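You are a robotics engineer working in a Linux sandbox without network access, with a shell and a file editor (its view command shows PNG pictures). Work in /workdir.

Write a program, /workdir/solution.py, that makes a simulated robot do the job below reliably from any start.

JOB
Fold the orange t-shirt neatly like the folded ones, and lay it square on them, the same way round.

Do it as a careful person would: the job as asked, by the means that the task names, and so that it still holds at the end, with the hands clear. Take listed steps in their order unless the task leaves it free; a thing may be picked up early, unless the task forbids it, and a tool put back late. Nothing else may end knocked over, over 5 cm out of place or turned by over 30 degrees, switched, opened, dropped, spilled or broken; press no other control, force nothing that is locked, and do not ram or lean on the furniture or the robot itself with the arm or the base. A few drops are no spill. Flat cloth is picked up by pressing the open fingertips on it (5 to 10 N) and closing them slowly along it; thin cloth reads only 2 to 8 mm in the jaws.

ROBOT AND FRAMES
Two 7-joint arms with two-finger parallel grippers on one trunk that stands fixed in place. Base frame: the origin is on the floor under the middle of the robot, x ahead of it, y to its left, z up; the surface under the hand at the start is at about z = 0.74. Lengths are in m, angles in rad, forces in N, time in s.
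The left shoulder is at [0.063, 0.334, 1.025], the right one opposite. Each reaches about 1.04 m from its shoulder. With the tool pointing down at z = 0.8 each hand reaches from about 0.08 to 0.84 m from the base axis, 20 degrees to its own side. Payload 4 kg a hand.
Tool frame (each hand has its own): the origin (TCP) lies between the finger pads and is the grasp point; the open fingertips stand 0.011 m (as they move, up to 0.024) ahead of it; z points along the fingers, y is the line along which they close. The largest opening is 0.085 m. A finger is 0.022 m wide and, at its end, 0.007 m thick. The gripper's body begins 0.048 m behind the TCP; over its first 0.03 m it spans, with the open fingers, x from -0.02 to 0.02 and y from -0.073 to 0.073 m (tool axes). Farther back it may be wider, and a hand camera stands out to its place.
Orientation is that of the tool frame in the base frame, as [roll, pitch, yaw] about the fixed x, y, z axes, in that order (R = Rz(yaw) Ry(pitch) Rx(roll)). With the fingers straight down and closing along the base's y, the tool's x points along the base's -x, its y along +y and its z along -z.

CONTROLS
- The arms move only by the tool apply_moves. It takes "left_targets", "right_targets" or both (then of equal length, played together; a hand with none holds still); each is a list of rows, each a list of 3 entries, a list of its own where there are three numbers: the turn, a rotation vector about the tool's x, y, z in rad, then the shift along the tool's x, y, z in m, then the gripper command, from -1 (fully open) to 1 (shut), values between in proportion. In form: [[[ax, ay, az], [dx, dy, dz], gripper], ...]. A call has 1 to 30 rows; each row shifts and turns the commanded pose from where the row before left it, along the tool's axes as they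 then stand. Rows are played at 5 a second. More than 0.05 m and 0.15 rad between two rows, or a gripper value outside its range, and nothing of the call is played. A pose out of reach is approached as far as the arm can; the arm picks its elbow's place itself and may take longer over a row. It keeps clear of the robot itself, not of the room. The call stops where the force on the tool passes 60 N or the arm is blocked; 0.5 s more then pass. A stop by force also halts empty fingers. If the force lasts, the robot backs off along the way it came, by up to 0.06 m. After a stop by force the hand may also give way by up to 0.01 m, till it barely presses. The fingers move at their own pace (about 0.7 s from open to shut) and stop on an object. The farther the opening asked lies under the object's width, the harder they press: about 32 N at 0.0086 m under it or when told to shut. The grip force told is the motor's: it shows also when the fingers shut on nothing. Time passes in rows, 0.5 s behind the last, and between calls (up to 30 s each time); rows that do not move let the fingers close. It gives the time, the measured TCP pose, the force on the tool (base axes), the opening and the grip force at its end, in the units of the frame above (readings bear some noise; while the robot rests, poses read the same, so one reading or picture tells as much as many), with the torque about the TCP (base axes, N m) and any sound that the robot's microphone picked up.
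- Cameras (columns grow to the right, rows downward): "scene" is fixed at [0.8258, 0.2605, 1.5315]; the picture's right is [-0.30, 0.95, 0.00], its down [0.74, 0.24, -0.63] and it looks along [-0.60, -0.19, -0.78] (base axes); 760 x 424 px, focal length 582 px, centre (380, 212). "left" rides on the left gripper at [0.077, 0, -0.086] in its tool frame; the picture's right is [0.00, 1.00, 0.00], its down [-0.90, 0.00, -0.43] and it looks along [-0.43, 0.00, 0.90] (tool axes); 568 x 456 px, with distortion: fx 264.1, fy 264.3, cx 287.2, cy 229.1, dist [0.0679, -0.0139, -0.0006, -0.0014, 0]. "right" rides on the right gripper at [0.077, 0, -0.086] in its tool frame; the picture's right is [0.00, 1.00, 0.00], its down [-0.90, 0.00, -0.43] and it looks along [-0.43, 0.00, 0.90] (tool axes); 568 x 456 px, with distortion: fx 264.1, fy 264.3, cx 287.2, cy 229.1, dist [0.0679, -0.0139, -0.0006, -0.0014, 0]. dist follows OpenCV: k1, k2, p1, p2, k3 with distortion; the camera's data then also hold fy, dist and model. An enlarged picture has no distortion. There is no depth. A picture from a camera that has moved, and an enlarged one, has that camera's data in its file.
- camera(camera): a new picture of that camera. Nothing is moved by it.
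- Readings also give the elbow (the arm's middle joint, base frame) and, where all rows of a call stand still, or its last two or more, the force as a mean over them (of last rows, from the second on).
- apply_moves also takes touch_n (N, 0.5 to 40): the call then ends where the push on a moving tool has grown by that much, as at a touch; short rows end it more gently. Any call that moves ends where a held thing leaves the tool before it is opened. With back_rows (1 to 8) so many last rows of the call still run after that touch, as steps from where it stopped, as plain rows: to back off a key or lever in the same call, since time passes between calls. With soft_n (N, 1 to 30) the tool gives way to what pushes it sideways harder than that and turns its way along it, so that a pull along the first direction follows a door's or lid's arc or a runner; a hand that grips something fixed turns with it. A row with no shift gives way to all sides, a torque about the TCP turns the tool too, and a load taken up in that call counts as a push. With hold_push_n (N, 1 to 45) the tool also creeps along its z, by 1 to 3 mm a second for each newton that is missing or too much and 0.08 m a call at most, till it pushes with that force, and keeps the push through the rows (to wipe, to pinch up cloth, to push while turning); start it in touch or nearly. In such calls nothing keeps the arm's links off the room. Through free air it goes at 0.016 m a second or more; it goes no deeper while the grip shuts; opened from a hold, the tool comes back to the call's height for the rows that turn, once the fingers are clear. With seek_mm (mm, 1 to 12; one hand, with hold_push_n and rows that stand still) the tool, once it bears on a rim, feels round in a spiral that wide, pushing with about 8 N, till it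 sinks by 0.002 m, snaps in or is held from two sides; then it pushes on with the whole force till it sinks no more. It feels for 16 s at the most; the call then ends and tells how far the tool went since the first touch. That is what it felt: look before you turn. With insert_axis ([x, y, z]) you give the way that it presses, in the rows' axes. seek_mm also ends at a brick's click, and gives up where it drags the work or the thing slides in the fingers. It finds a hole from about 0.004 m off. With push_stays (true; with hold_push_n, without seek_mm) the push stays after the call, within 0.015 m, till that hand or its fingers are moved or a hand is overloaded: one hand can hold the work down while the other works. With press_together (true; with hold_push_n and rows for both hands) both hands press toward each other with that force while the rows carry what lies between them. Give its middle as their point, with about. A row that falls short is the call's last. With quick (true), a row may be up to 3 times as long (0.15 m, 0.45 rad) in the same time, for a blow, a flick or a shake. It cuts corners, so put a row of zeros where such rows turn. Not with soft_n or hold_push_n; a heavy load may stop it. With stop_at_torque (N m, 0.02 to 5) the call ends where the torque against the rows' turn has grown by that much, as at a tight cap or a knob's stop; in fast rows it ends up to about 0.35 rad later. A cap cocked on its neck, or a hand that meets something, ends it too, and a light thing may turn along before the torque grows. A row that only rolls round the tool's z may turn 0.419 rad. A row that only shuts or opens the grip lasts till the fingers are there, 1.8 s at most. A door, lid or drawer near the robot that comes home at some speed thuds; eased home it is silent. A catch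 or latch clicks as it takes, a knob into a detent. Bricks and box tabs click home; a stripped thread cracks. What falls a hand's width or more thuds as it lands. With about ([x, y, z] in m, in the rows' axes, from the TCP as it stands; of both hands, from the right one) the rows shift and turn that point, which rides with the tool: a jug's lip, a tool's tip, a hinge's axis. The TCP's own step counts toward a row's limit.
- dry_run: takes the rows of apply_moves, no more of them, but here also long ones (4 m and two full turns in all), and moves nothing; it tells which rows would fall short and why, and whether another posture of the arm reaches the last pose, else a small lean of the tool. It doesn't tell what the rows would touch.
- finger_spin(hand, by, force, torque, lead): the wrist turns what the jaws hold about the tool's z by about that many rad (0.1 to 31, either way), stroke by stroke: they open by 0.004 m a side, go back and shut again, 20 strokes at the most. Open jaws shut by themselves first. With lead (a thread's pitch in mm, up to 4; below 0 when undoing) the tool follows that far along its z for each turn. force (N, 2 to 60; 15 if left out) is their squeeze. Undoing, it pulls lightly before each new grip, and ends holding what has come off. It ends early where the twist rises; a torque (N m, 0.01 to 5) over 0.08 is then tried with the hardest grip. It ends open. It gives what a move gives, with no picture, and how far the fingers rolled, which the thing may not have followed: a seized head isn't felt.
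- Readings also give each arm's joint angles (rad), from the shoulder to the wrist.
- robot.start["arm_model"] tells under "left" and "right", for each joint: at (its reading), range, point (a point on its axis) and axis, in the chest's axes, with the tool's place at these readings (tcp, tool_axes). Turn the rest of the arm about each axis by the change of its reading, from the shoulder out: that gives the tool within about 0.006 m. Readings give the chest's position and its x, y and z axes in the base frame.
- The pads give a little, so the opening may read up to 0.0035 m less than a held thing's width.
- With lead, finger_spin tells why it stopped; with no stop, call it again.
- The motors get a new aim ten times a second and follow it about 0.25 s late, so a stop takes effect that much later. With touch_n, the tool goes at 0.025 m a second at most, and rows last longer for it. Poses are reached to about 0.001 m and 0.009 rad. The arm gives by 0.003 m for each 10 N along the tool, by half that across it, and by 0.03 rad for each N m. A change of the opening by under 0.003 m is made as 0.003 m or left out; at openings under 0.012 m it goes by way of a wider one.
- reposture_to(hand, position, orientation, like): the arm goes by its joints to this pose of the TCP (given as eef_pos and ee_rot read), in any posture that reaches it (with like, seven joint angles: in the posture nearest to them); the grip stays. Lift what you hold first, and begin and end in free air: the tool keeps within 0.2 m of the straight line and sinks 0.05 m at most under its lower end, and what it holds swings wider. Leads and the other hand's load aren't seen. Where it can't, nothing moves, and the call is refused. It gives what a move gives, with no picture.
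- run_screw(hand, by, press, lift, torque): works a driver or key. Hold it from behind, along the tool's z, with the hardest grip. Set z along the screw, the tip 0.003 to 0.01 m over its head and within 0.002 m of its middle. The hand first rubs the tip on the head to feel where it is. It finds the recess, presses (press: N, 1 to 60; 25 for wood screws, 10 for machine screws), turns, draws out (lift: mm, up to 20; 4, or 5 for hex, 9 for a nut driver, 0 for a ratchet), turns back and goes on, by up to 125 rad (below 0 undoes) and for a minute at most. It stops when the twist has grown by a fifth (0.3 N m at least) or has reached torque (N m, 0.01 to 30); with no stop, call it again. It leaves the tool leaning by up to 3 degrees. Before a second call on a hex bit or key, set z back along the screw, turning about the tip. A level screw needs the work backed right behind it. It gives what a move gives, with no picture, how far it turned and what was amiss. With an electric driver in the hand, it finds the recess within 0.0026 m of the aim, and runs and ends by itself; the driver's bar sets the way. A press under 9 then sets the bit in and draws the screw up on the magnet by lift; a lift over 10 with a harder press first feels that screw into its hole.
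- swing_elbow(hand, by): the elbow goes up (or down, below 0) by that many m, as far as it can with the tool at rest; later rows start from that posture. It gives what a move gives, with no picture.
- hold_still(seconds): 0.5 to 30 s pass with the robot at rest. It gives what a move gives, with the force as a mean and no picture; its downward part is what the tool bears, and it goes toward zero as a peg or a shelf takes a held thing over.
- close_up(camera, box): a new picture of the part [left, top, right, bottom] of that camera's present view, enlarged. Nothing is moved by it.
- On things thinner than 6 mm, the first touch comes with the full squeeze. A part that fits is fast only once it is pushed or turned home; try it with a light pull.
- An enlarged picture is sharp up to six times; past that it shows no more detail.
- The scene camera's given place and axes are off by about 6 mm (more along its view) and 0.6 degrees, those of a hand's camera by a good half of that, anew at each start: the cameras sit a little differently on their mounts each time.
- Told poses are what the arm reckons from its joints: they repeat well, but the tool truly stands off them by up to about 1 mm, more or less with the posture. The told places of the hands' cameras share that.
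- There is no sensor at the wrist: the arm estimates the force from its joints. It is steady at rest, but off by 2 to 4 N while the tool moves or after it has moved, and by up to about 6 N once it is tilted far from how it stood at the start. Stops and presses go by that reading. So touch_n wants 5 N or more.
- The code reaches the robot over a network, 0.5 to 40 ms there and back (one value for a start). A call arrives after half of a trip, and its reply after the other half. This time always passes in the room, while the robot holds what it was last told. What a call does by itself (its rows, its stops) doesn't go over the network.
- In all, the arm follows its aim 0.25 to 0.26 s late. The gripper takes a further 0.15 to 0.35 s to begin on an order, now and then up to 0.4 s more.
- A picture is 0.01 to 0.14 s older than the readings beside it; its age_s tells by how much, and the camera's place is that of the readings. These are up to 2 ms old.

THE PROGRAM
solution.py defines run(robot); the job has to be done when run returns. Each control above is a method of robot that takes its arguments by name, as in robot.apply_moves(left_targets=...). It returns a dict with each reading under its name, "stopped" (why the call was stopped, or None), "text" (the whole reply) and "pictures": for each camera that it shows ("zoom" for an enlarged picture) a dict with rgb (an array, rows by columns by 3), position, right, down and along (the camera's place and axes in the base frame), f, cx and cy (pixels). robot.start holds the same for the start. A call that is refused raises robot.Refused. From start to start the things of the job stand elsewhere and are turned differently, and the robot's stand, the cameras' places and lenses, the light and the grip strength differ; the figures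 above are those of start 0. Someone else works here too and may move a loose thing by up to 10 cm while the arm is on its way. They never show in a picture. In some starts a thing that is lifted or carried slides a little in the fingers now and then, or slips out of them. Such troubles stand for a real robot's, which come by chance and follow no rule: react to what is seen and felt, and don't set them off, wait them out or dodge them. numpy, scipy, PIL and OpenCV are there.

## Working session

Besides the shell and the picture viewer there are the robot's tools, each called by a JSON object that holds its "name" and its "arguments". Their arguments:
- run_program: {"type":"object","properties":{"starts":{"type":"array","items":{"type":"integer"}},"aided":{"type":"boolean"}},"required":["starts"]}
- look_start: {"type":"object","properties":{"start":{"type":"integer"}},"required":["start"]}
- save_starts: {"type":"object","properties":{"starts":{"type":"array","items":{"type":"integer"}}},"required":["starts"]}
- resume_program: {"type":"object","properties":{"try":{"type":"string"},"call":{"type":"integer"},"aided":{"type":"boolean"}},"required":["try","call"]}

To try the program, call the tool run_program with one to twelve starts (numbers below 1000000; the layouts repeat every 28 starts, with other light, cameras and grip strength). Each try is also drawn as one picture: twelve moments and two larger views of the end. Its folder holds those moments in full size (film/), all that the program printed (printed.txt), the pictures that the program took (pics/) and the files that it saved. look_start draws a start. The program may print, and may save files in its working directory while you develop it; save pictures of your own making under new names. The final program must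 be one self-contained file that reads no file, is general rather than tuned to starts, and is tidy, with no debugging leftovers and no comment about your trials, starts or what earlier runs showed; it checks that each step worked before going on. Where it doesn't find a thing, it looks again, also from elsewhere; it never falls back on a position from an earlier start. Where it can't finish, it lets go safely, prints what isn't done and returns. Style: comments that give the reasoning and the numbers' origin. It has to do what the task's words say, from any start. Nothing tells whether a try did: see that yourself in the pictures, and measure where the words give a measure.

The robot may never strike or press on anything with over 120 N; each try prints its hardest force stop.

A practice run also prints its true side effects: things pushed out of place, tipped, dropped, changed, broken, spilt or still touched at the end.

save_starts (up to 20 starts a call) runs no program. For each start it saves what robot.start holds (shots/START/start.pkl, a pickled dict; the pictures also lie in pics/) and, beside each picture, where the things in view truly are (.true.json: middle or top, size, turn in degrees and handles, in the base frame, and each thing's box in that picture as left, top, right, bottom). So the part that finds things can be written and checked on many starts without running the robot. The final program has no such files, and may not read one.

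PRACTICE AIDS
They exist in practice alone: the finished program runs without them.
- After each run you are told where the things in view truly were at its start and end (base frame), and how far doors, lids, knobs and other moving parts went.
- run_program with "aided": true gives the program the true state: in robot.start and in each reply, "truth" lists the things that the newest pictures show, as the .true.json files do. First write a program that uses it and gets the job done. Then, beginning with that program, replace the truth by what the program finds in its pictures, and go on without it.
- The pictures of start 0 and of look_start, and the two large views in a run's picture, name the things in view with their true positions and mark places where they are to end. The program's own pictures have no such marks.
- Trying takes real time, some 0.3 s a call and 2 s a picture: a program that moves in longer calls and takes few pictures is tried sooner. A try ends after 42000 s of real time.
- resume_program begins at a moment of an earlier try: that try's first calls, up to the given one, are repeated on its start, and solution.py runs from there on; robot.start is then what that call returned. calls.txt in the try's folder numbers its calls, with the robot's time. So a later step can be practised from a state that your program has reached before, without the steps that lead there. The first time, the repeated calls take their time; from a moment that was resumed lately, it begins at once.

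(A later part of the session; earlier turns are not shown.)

View /workdir/v/q.jpg

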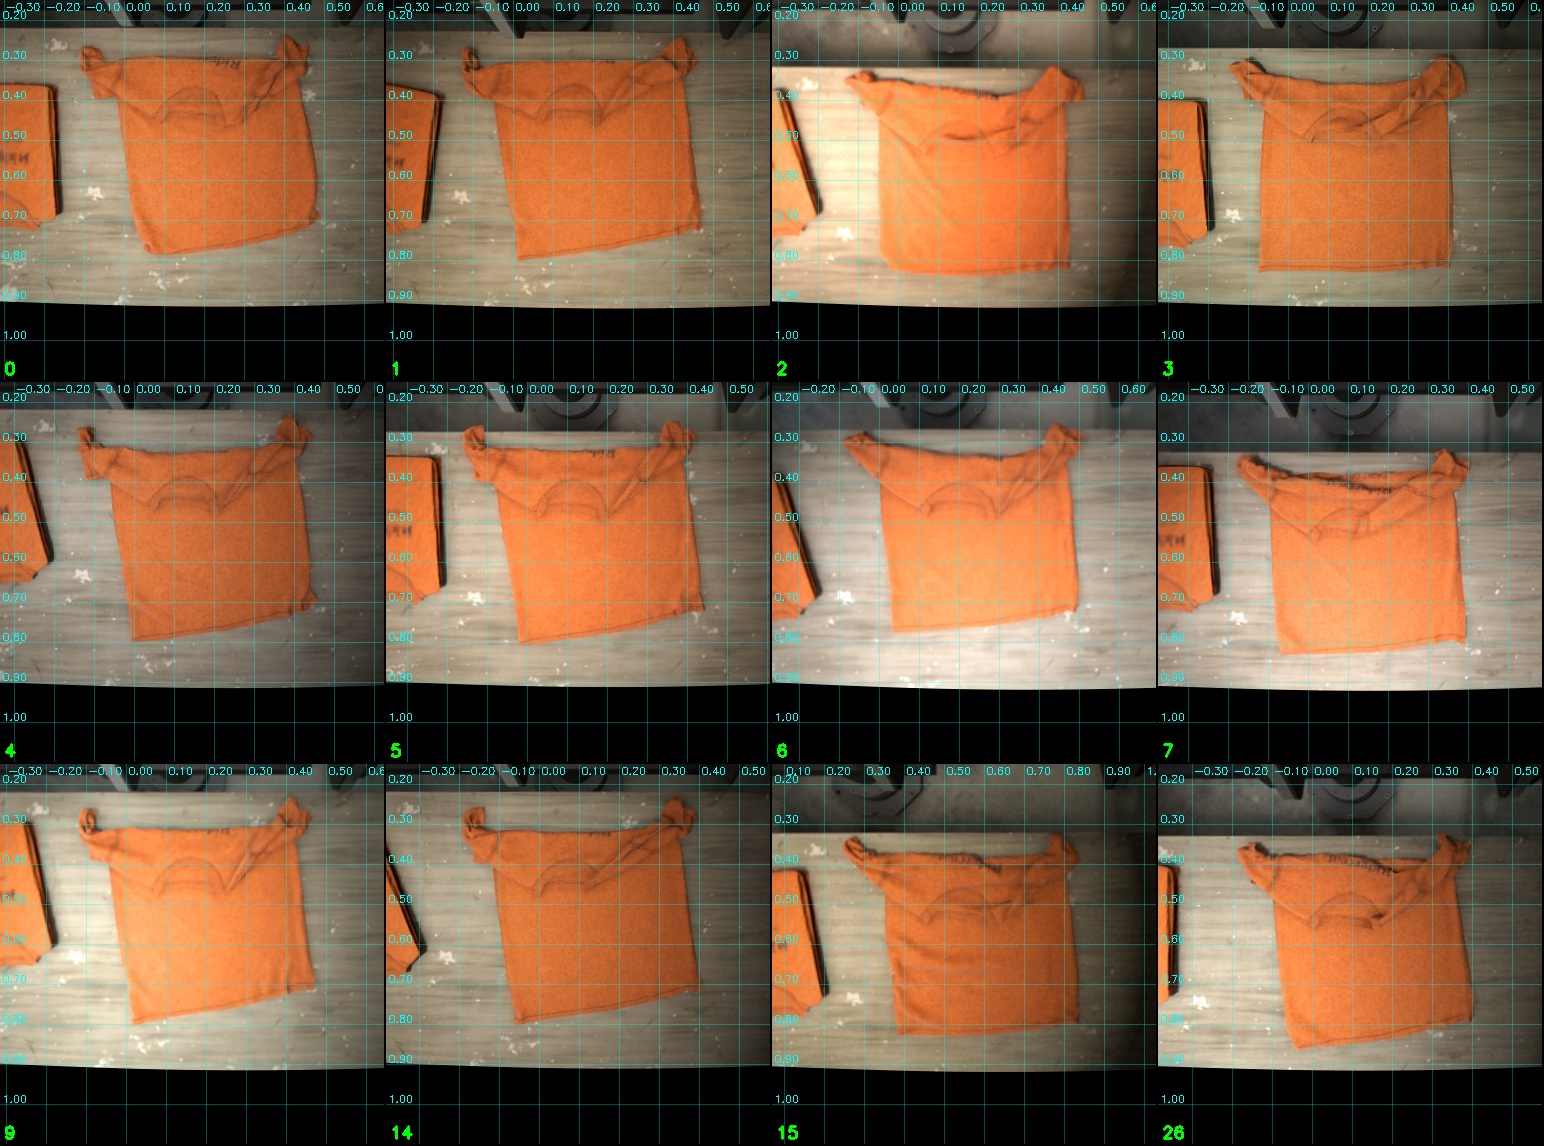

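View /workdir/v/p.jpg

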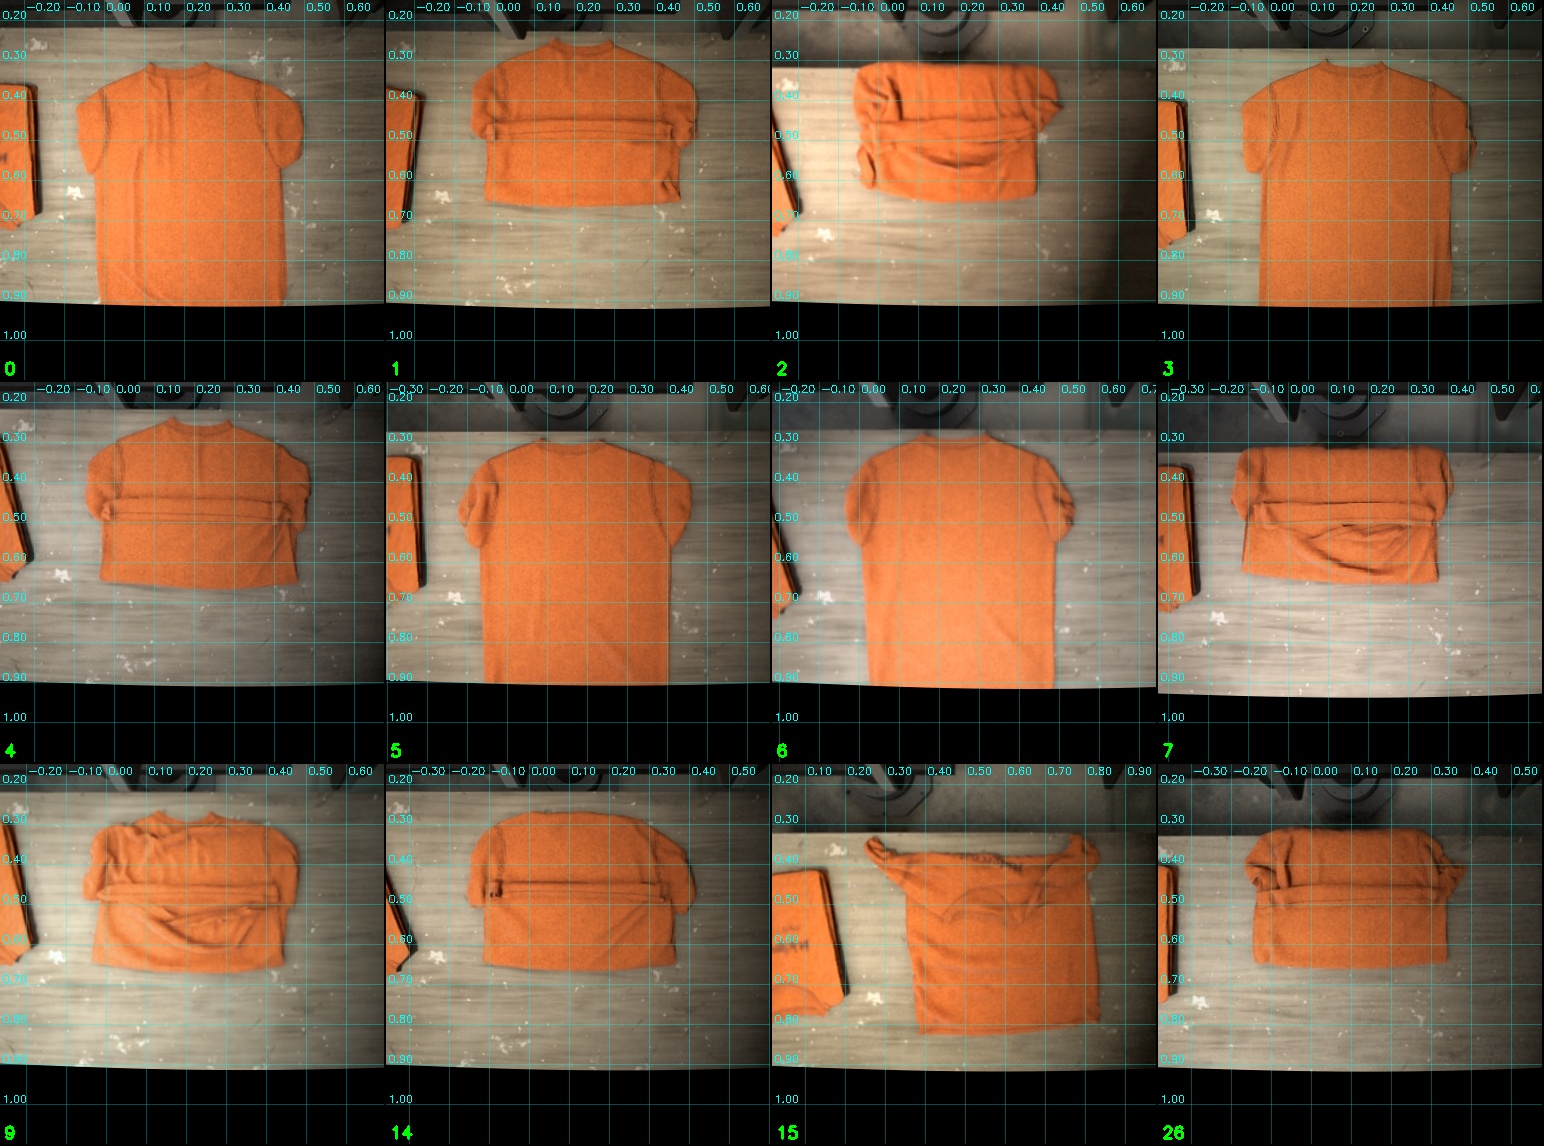

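```bash
cd /workdir; ls; ls dev runs; cat dev/base.py
```

```text
dev
pics
runs
shots
solution.py
start0
v
dev:
base.py
e1.py
lg.sh
mock.py
vw.py

runs:
002_start1
004_start0
005_start0
005_start11
005_start15
005_start26
006_start0
007_start0
009_start0
009_start112
009_start140
009_start28
009_start56
009_start84
010_start0
010_start1
010_start14
010_start15
010_start2
010_start26
010_start3
010_start4
010_start5
010_start6
010_start7
010_start9
import time, pickle, json
import numpy as np
import cv2
from scipy.spatial.transform import Rotation as Rot, Slerp

HANDS = ("left", "right")
OPEN, SHUT = -1.0, 1.0
DOWN = np.diag([-1.0, 1.0, -1.0])

def rz(a): return Rot.from_rotvec([0, 0, a]).as_matrix()
def ry(a): return Rot.from_rotvec([0, a, 0]).as_matrix()
def rx(a): return Rot.from_rotvec([a, 0, 0]).as_matrix()
def grip_for(width): return float(np.clip(1 - 2 * width / 0.085, -1, 1))
D = np.radians

class Arms:
    def __init__(self, robot):
        self.robot = robot
        self.last = robot.start
        self.grip = {h: (OPEN if robot.start[h + "_gripper_width"] > 0.02 else SHUT) for h in HANDS}
        self.t0 = time.time()
        self.n = 0
        self.aim = {}
    def pos(self, h): return np.array(self.last[h + "_eef_pos"], float)
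    def rot(self, h): return Rot.from_euler("xyz", self.last[h + "_ee_rot"]).as_matrix()
    def width(self, h): return self.last[h + "_gripper_width"]
    def force(self, h): return np.array(self.last[h + "_ft_force"], float)
    def cmd(self, h):
        p, R = self.pos(h), self.rot(h)
        a = self.aim.get(h)
        if a is not None and np.linalg.norm(a[0] - p) < 0.009 and Rot.from_matrix(a[1].T @ R).magnitude() < 0.06: return a
        return p, R
    def rows(self, h, poses):
        p, R = self.cmd(h)
        out = []
        for q, S, g in poses:
            out.append([Rot.from_matrix(R.T @ S).as_rotvec().tolist(), (R.T @ (q - p)).tolist(), float(g)])
            p, R = q, S
        return out
    def play(self, tracks, **kw):
        n = len(next(iter(tracks.values())))
        for i in range(0, n, 30):
            args = {h + "_targets": self.rows(h, t[i:i + 30]) for h, t in tracks.items()}
            self.last = self.robot.apply_moves(**args, **kw)
            for h, t in tracks.items():
                self.grip[h] = t[i:i + 30][-1][2]
                self.aim[h] = None if self.last['stopped'] or 'hold_push_n' in kw else t[i:i + 30][-1][:2]
            self.log('move')
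            if self.last["stopped"]: break
        return self.last
    def log(self, what):
        r = self.last
        self.n += 1
        with open('log.txt', 'a') as f:
            extra = [l for l in r['text'].split('\n') if not l.startswith(('time', 'left', 'right', 'chest', 'stopped'))]
            print(f"[{time.strftime('%H:%M:%S')} {time.time()-self.t0:5.0f}s] t={r['time']} {what} stop={(r['stopped'] or '')[:90]}", *[f"{h[0]} {np.round(r[h+'_eef_pos'],3).tolist()} w={r[h+'_gripper_width']} F={r[h+'_ft_force']}" for h in HANDS], extra, file=f)
            print('       J', *[np.round(r[h+'_joint angles'],2).tolist() for h in HANDS], file=f)
            for t in r.get('truth', []) or []:
                if isinstance(t, dict) and t['name'] == 'orange t-shirt': print('       T', {k: v for k, v in t.items() if k in ('own_corners','neck','lies_open')}, file=f)
    def path(self, ways, step=0.045, turn=0.135):
        """ways: list of dict hand -> (p, R, g); optional key 'step', 'n'."""
        hands = [h for h in HANDS if any(h in w for w in ways)]
        cur = {h: (*self.cmd(h), self.grip[h]) for h in hands}
        tr = {h: [] for h in hands}
        for w in ways:
            nxt = {}
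            n = w.get('n', 1)
            for h in hands:
                p, R, g = (list(w.get(h, ())) + [None] * 3)[:3]
                nxt[h] = (cur[h][0] if p is None else np.array(p, float), cur[h][1] if R is None else R, cur[h][2] if g is None else g)
                n = max(n, int(np.ceil(np.linalg.norm(nxt[h][0] - cur[h][0]) / w.get('step', step))),
                        int(np.ceil(Rot.from_matrix(cur[h][1].T @ nxt[h][1]).magnitude() / turn)))
            for h in hands:
                v = Rot.from_matrix(cur[h][1].T @ nxt[h][1]).as_rotvec()
                for k in range(1, n + 1):
                    s = k / n
                    tr[h].append((cur[h][0] + s * (nxt[h][0] - cur[h][0]), cur[h][1] @ Rot.from_rotvec(s * v).as_matrix(), cur[h][2] + s * (nxt[h][2] - cur[h][2])))
            cur = nxt
        return tr
    def go(self, *ways, step=0.045, turn=0.135, **kw):
        return self.play(self.path(ways, step, turn), **kw)

def dump(name, obj):
    pickle.dump(obj, open(name + '.pkl', 'wb'))

def project(pic, P):
    P = np.asarray(P, float) - np.asarray(pic["position"])
    z = P @ np.asarray(pic["along"])
    zz = np.maximum(z, 1e-3)
    x, y = P @ np.asarray(pic["right"]) / zz, P @ np.asarray(pic["down"]) / zz
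    r2 = x * x + y * y
    ok = (z > 0.02) & (r2 < 2.6)
    if pic.get("dist") is not None:
        k1, k2, p1, p2, k3 = pic["dist"]
        r2 = np.minimum(r2, 2.6)
        k = 1 + r2 * (k1 + r2 * (k2 + r2 * k3))
        x, y = x * k + 2 * p1 * x * y + p2 * (r2 + 2 * x * x), y * k + p1 * (r2 + 2 * y * y) + 2 * p2 * x * y
    u, v = pic["f"] * x + pic["cx"], pic.get("fy", pic["f"]) * y + pic["cy"]
    return np.where(ok, u, -1e4), np.where(ok, v, -1e4)

def ortho(pic, box, z=0.742, res=0.002, img=None):
    xs = np.arange(box[0], box[1], res); ys = np.arange(box[2], box[3], res)
    X, Y = np.meshgrid(xs, ys, indexing="ij")
    u, v = project(pic, np.stack([X, Y, np.full_like(X, z)], -1))
    return cv2.remap(pic["rgb"] if img is None else img, (u - 0.5).astype(np.float32), (v - 0.5).astype(np.float32), cv2.INTER_LINEAR)

def tool(yaw, lean=0.0, toward=0.0):
    """degrees. yaw: azimuth of the camera side; lean of the fingers from straight down toward an azimuth."""
    b = D(toward)
    return Rot.from_rotvec(D(lean) * np.array([np.sin(b), -np.cos(b), 0])).as_matrix() @ rz(D(yaw)) @ np.diag([1.0, -1, -1])

def turn_matrix(axis, a):
    x, y, z = axis
    K = np.array([[0, -z, y], [z, 0, -x], [-y, x, 0]])
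    return np.eye(3) + np.sin(a) * K + (1 - np.cos(a)) * K @ K

class Kin:
    def __init__(self, start, h):
        m = start["arm_model"][h]
        self.h = h
        self.at = np.array(m["at"]); self.axis = np.array(m["axis"]); self.axis /= np.linalg.norm(self.axis, axis=1)[:, None]
        c = np.array(start["chest position"])
        self.point = np.array(m["point"]) + c; self.tcp = np.array(m["tcp"]) + c
        self.R = Rot.from_matrix(np.array(m["tool_axes"]).T).as_matrix()
        self.lim = np.array(m["range"])
        self.shoulder = self.point[1]
    def fk(self, q):
        R, t = np.eye(3), np.zeros(3)
        ax, pt = [], []
        for a, p, d in zip(self.axis, self.point, np.asarray(q) - self.at):
            ax.append(R @ a); pt.append(R @ p + t)
            M = turn_matrix(a, d)
            t = t + R @ (p - M @ p); R = R @ M
        return R @ self.tcp + t, R @ self.R, np.array(ax), np.array(pt)
    def ik(self, p, R, q0=None, margin=0.05, iters=80):
        if q0 is None:
            az = np.arctan2(*(np.asarray(p) - self.shoulder)[1::-1])
            s = -1 if self.h == "left" else 1
            q0 = np.array([s * az, 0.6, 0, 1.3, 0, 1.0, 0])
            S = self.fk(q0)[1]
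            q0[6] = -s * np.arctan2(R[:, 0] @ S[:, 1], R[:, 0] @ S[:, 0])
        q = np.array(q0, float)
        for _ in range(iters):
            c, S, ax, pt = self.fk(q)
            e = np.r_[p - c, 0.3 * Rot.from_matrix(R @ S.T).as_rotvec()]
            if np.linalg.norm(e) < 3e-4: break
            J = np.r_[np.cross(ax, c - pt).T, 0.3 * ax.T]
            free = np.ones(7)
            for _ in range(2):
                Jf = J * free
                dq = Jf.T @ np.linalg.solve(Jf @ Jf.T + 4e-4 * np.eye(6), e)
                free = free * ~(((q >= self.lim[:, 1] - margin) & (dq > 0)) | ((q <= self.lim[:, 0] + margin) & (dq < 0)))
            q = np.clip(q + dq * min(1, 0.3 / (np.abs(dq).max() + 1e-9)), self.lim[:, 0] + margin, self.lim[:, 1] - margin)
        return q, float(np.linalg.norm(e))

def repost(A, h, p, R):
    q, e = Kin(A.robot.start if 'arm_model' in A.robot.start else MODEL, h).ik(np.array(p, float), R)
    A.last = A.robot.reposture_to(hand=h, position=list(map(float, p)), orientation=Rot.from_matrix(R).as_euler("xyz").tolist(), like=q.tolist())
    A.aim[h] = None
    A.log('repost %s %s %.4f' % (h, np.round(q, 2), e))

MODEL = {'arm_model': {'left': {'at': [0.62867, 0.48381, 1.21789, 1.59261, -0.46007, 1.39015, -2.50402], 'range': [[-3.05433, 3.05433], [-2.19911, 2.19911], [-3.05433, 3.05433], [0.03491, 2.53073], [-3.05433, 3.05433], [-2.04204, 2.04204], [-3.05433, 3.05433]], 'point': [[0.06, 0.33, -0.1284], [0.0632, 0.3343, 0.0], [0.1461, 0.282, 0.1862], [0.2282, 0.2195, 0.3697], [0.396, 0.3365, 0.3294], [0.4799, 0.3983, 0.3103], [0.48, 0.3981, 0.1429]], 'axis': [[0.0, 0.0, -1.0], [0.5881, 0.8088, 0.0], [0.3762, -0.2735, 0.8852], [-0.4686, 0.768, 0.4365], [0.7909, 0.5849, -0.18], [-0.5946, 0.804, -0.0003], [-0.0001, -0.0005, -1.0]], 'slides': [False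, False, False, False, False, False, False], 'tcp': [0.48, 0.3981, 0.0008], 'tool_axes': [[-1.0, 0.0008, 0.0001], [0.0008, 1.0, -0.0005], [-0.0001, -0.0005, -1.0]]}, 'right': {'at': [0.12322, 0.58957, -0.56252, 1.23552, 0.30596, 1.39888, 2.48168], 'range': [[-3.05433, 3.05433], [-2.19911, 2.19911], [-3.05433, 3.05433], [0.03491, 2.53073], [-3.05433, 3.05433], [-2.04204, 2.04204], [-3.05433, 3.05433]], 'point': [[0.06, -0.33, -0.1284], [0.0607, -0.3353, 0.0], [0.1775, -0.3273, 0.1749], [0.2901, -0.3079, 0.3516], [0.449, -0.1771, 0.318], [0.5313, -0.1129, 0.2999], [0.5313, -0.1128, 0.1324]], 'axis': [[0.0, 0.0, 1.0], [-0.1228, 0.9924, 0.0], [-0.5518, -0.0683, -0.8312], [-0.5439, 0.785, 0.2965], [-0.7786, -0.6039, 0.1706], [-0.6129, 0.7902, -0.0002], [-0.0004, -0.0001, 1.0]], 'slides': [False, False, False, False, False, False, False], 'tcp': [0.5314, -0.1128, -0.0096], 'tool_axes': [[-1.0, 0.0002, -0.0004], [0.0002, 1.0, 0.0001], [0.0004, 0.0001, -1.0]]}}, 'chest position': [-0.0, 0.0001, 1.0247]}

IDS = {0: [0.8258, 0.2605, 1.5315], 1: [0.6479, 0.6174, 1.2846], 2: [0.9334, -0.0858, 1.3889], 3: [0.8486, -0.0703, 1.4157], 4: [0.8846, 0.1993, 1.3932], 5: [0.8543, 0.3874, 1.3026], 6: [0.9449, -0.1682, 1.3278], 7: [0.9678, -0.1361, 1.3455], 8: [0.8452, 0.3076, 1.4359], 9: [0.1201, -0.3737, 1.4048], 10: [0.7722, -0.2762, 1.435], 11: [0.6558, -0.3373, 1.3404], 12: [0.8667, -0.2659, 1.3509], 13: [0.7577, 0.3821, 1.4451], 14: [0.8978, -0.1532, 1.3711], 15: [0.8518, 0.0021, 1.5064], 16: [0.7939, 0.2441, 1.4439], 17: [0.8714, 0.2983, 1.3339], 18: [0.7764, -0.2526, 1.5277], 19: [0.1356, 0.799, 1.4776], 20: [0.0984, 0.2656, 1.5024], 21: [0.846, 0.1335, 1.3803], 22: [0.8311, 0.3033, 1.3656], 23: [0.8742, 0.1007, 1.3895], 24: [0.7723, 0.1186, 1.5125], 25: [0.9667, -0.1523, 1.3084], 26: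 [0.8919, 0.1399, 1.4427], 27: [0.9261, 0.2455, 1.4113]}
def variant(robot):
    p = robot.start['pictures']['scene']['position']
    return min(IDS, key=lambda k: np.linalg.norm(p - IDS[k]))

TABLE = 0.74
def tip_to_tcp(xy, z, R):
    """TCP place that puts the lowest corner of the shut fingertips at (xy, z)."""
    side = np.clip(R[2, 0] / 0.25, -1, 1)
    tip = 0.024 * R[:, 2] - 0.011 * side * R[:, 0]
    low = 0.024 * R[2, 2] - 0.011 * abs(R[2, 0])
    return np.array([xy[0] - tip[0], xy[1] - tip[1], z - low])
def shots(robot, *cams):
    return [robot.camera(camera=c)['pictures'][c] for c in cams or ('left','right','scene')]

SHOULDER = {'left': np.array([0.063, 0.334, 1.025]), 'right': np.array([0.063, -0.334, 1.025])}
def unit(v): return np.asarray(v, float) / np.linalg.norm(v)
def strain(h, p, R):
    """<= 0 where the arm reaches the pose with room to spare."""
    d = np.asarray(p) - 0.311 * R[:, 2] - SHOULDER[h]
    r = np.linalg.norm(d)
    e = d / r
    a = np.arccos(np.clip((0.421 ** 2 + r * r - 0.314 ** 2) / (2 * 0.421 * r), -1, 1))
    up = unit(np.array([0, 0, 1.0]) - e[2] * e + 1e-9)
    fore = unit(d - 0.421 * (np.cos(a) * e + np.sin(a) * up))
    bend = np.arccos(np.clip(fore @ R[:, 2], -1, 1))
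    return max(r - 0.705, 0.28 - r, (bend - 1.85) * 0.2)
def bearing(h, p): return float(np.degrees(np.arctan2(p[1] - SHOULDER[h][1], p[0] - SHOULDER[h][0])))
def in_air(h, p, yaw=0, lean=0, toward=None):
    b = float(np.clip(bearing(h, p), -60, 60)) if toward is None else toward
    options = sorted(range(-30, 96, 3), key=lambda l: abs(l - lean))
    return np.array(p, float), min((tool(yaw, l, b) for l in options), key=lambda R: max(strain(h, p, R), 0))
def on_table(h, xy, yaw, z=TABLE, lean=0):
    options = sorted(range(-60, 63, 3), key=lambda l: abs(l - lean))
    cost = lambda R: max(strain(h, tip_to_tcp(xy, z, R), R), strain(h, tip_to_tcp(xy, z + 0.06, R), R), 0)
    return xy, min((tool(yaw, l, yaw) for l in options), key=cost)
def pinch(A, spots, opening=0.04, depth=0.002, k=4, lift=0.04, z=TABLE, hover=0.09):
    g = grip_for(opening)
    at = lambda dz, gg=None, side=0, **kw: dict({h: (tip_to_tcp(xy, z + dz, R) + side * unit(R[:, 0] * [1, 1, 0]), R, gg) for h, (xy, R) in spots.items()}, **kw)
    A.go(at(hover, g))
    down = [at(0.012), at(-depth)]
    close = [at(-depth, grip_for(opening - (opening - 0.004) * i / (k + 1)), side=0.0006 * (-1) ** i) for i in range(1, k + 1)]
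    close += [at(-depth, None, side=0.0012)] * (k == 0)
    close += [dict({h: (None, None, SHUT) for h in spots})]
    A.go(*down, *close, at(lift, step=0.025))
    return {h: A.width(h) for h in spots}
def truth(A, name='orange t-shirt'):
    return [t for t in A.last['truth'] if t['name'] == name]
LAY = {0: {'c': [0.511, 0.134], 'n': [0.665, 0.137], 'p': [0.544, -0.301], 'yaw': -88.0}, 1: {'c': [0.484, 0.097], 'n': [0.636, 0.069], 'p': [0.534, -0.328], 'yaw': -98.0}, 2: {'c': [0.569, 0.114], 'n': [0.723, 0.124], 'p': [0.58, -0.353], 'yaw': -73.0}, 3: {'c': [0.537, 0.101], 'n': [0.69, 0.081], 'p': [0.581, -0.318], 'yaw': -87.0}, 4: {'c': [0.478, 0.056], 'n': [0.632, 0.05], 'p': [0.488, -0.363], 'yaw': -76.0}, 5: {'c': [0.523, 0.101], 'n': [0.677, 0.096], 'p': [0.515, -0.341], 'yaw': -88.0}, 6: {'c': [0.519, 0.134], 'n': [0.672, 0.121], 'p': [0.578, -0.305], 'yaw': -73.0}, 7: {'c': [0.573, 0.064], 'n': [0.727, 0.057], 'p': [0.539, -0.369], 'yaw': -87.0}, 8: {'c': [0.559, 0.165], 'n': [0.713, 0.175], 'p': [0.524, -0.279], 'yaw': -92.0}, 9: {'c': [0.509, 0.091], 'n': [0.662, 0.07], 'p': [0.489, -0.334], 'yaw': -78.0}, 10: {'c': [0.55, 0.036], 'n': [0.704, 0.03], 'p': [0.571, -0.409], 'yaw': -99.0}, 11: {'c': [0.61, 0.335], 'n': [0.764, 0.332], 'p': [0.615, -0.103], 'yaw': -99.0}, 12: {'c': [0.484, 0.038], 'n': [0.637, 0.02], 'p': [0.505, -0.408], 'yaw': -102.0}, 13: {'c': [0.569, 0.112], 'n': [0.724, 0.111], 'p': [0.618, -0.347], 'yaw': -98.0}, 14: {'c': [0.508, -0.006], 'n': [0.662, -0.013], 'p': [0.53, -0.454], 'yaw': -69.0}, 15: {'c': [0.57, 0.497], 'n': [0.724, 0.483], 'p': [0.604, 0.052], 'yaw': -80.0}, 16: {'c': [0.521, -0.011], 'n': [0.675, -0.006], 'p': [0.531, -0.421], 'yaw': -84.0}, 17: {'c': [0.497, 0.082], 'n': [0.651, 0.074], 'p': [0.469, -0.346], 'yaw': -80.0},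 18: {'c': [0.544, 0.0], 'n': [0.696, -0.024], 'p': [0.564, -0.453], 'yaw': -83.0}, 19: {'c': [0.466, 0.391], 'n': [0.621, 0.399], 'p': [0.524, -0.039], 'yaw': -91.0}, 20: {'c': [0.472, -0.022], 'n': [0.626, -0.034], 'p': [0.497, -0.461], 'yaw': -91.0}, 21: {'c': [0.49, -0.027], 'n': [0.644, -0.033], 'p': [0.507, -0.449], 'yaw': -103.0}, 22: {'c': [0.476, 0.006], 'n': [0.63, 0.016], 'p': [0.5, -0.43], 'yaw': -85.0}, 23: {'c': [0.508, 0.094], 'n': [0.663, 0.093], 'p': [0.5, -0.356], 'yaw': -98.0}, 24: {'c': [0.496, 0.158], 'n': [0.649, 0.137], 'p': [0.501, -0.309], 'yaw': -92.0}, 25: {'c': [0.568, 0.157], 'n': [0.722, 0.16], 'p': [0.56, -0.287], 'yaw': -92.0}, 26: {'c': [0.592, -0.063], 'n': [0.745, -0.08], 'p': [0.567, -0.469], 'yaw': -91.0}, 27: {'c': [0.514, 0.156], 'n': [0.668, 0.153], 'p': [0.505, -0.284], 'yaw': -81.0}}
def pinch2(A, spots, **kw):
    w = pinch(A, spots, **kw)
    bad = {h: spots[h] for h in spots if w[h] < 0.0005}
    if bad:
        print('retry', w)
        w.update(pinch(A, bad, **dict(kw, opening=0.055, k=6, depth=0.003, hover=0.04)))
    return w
```

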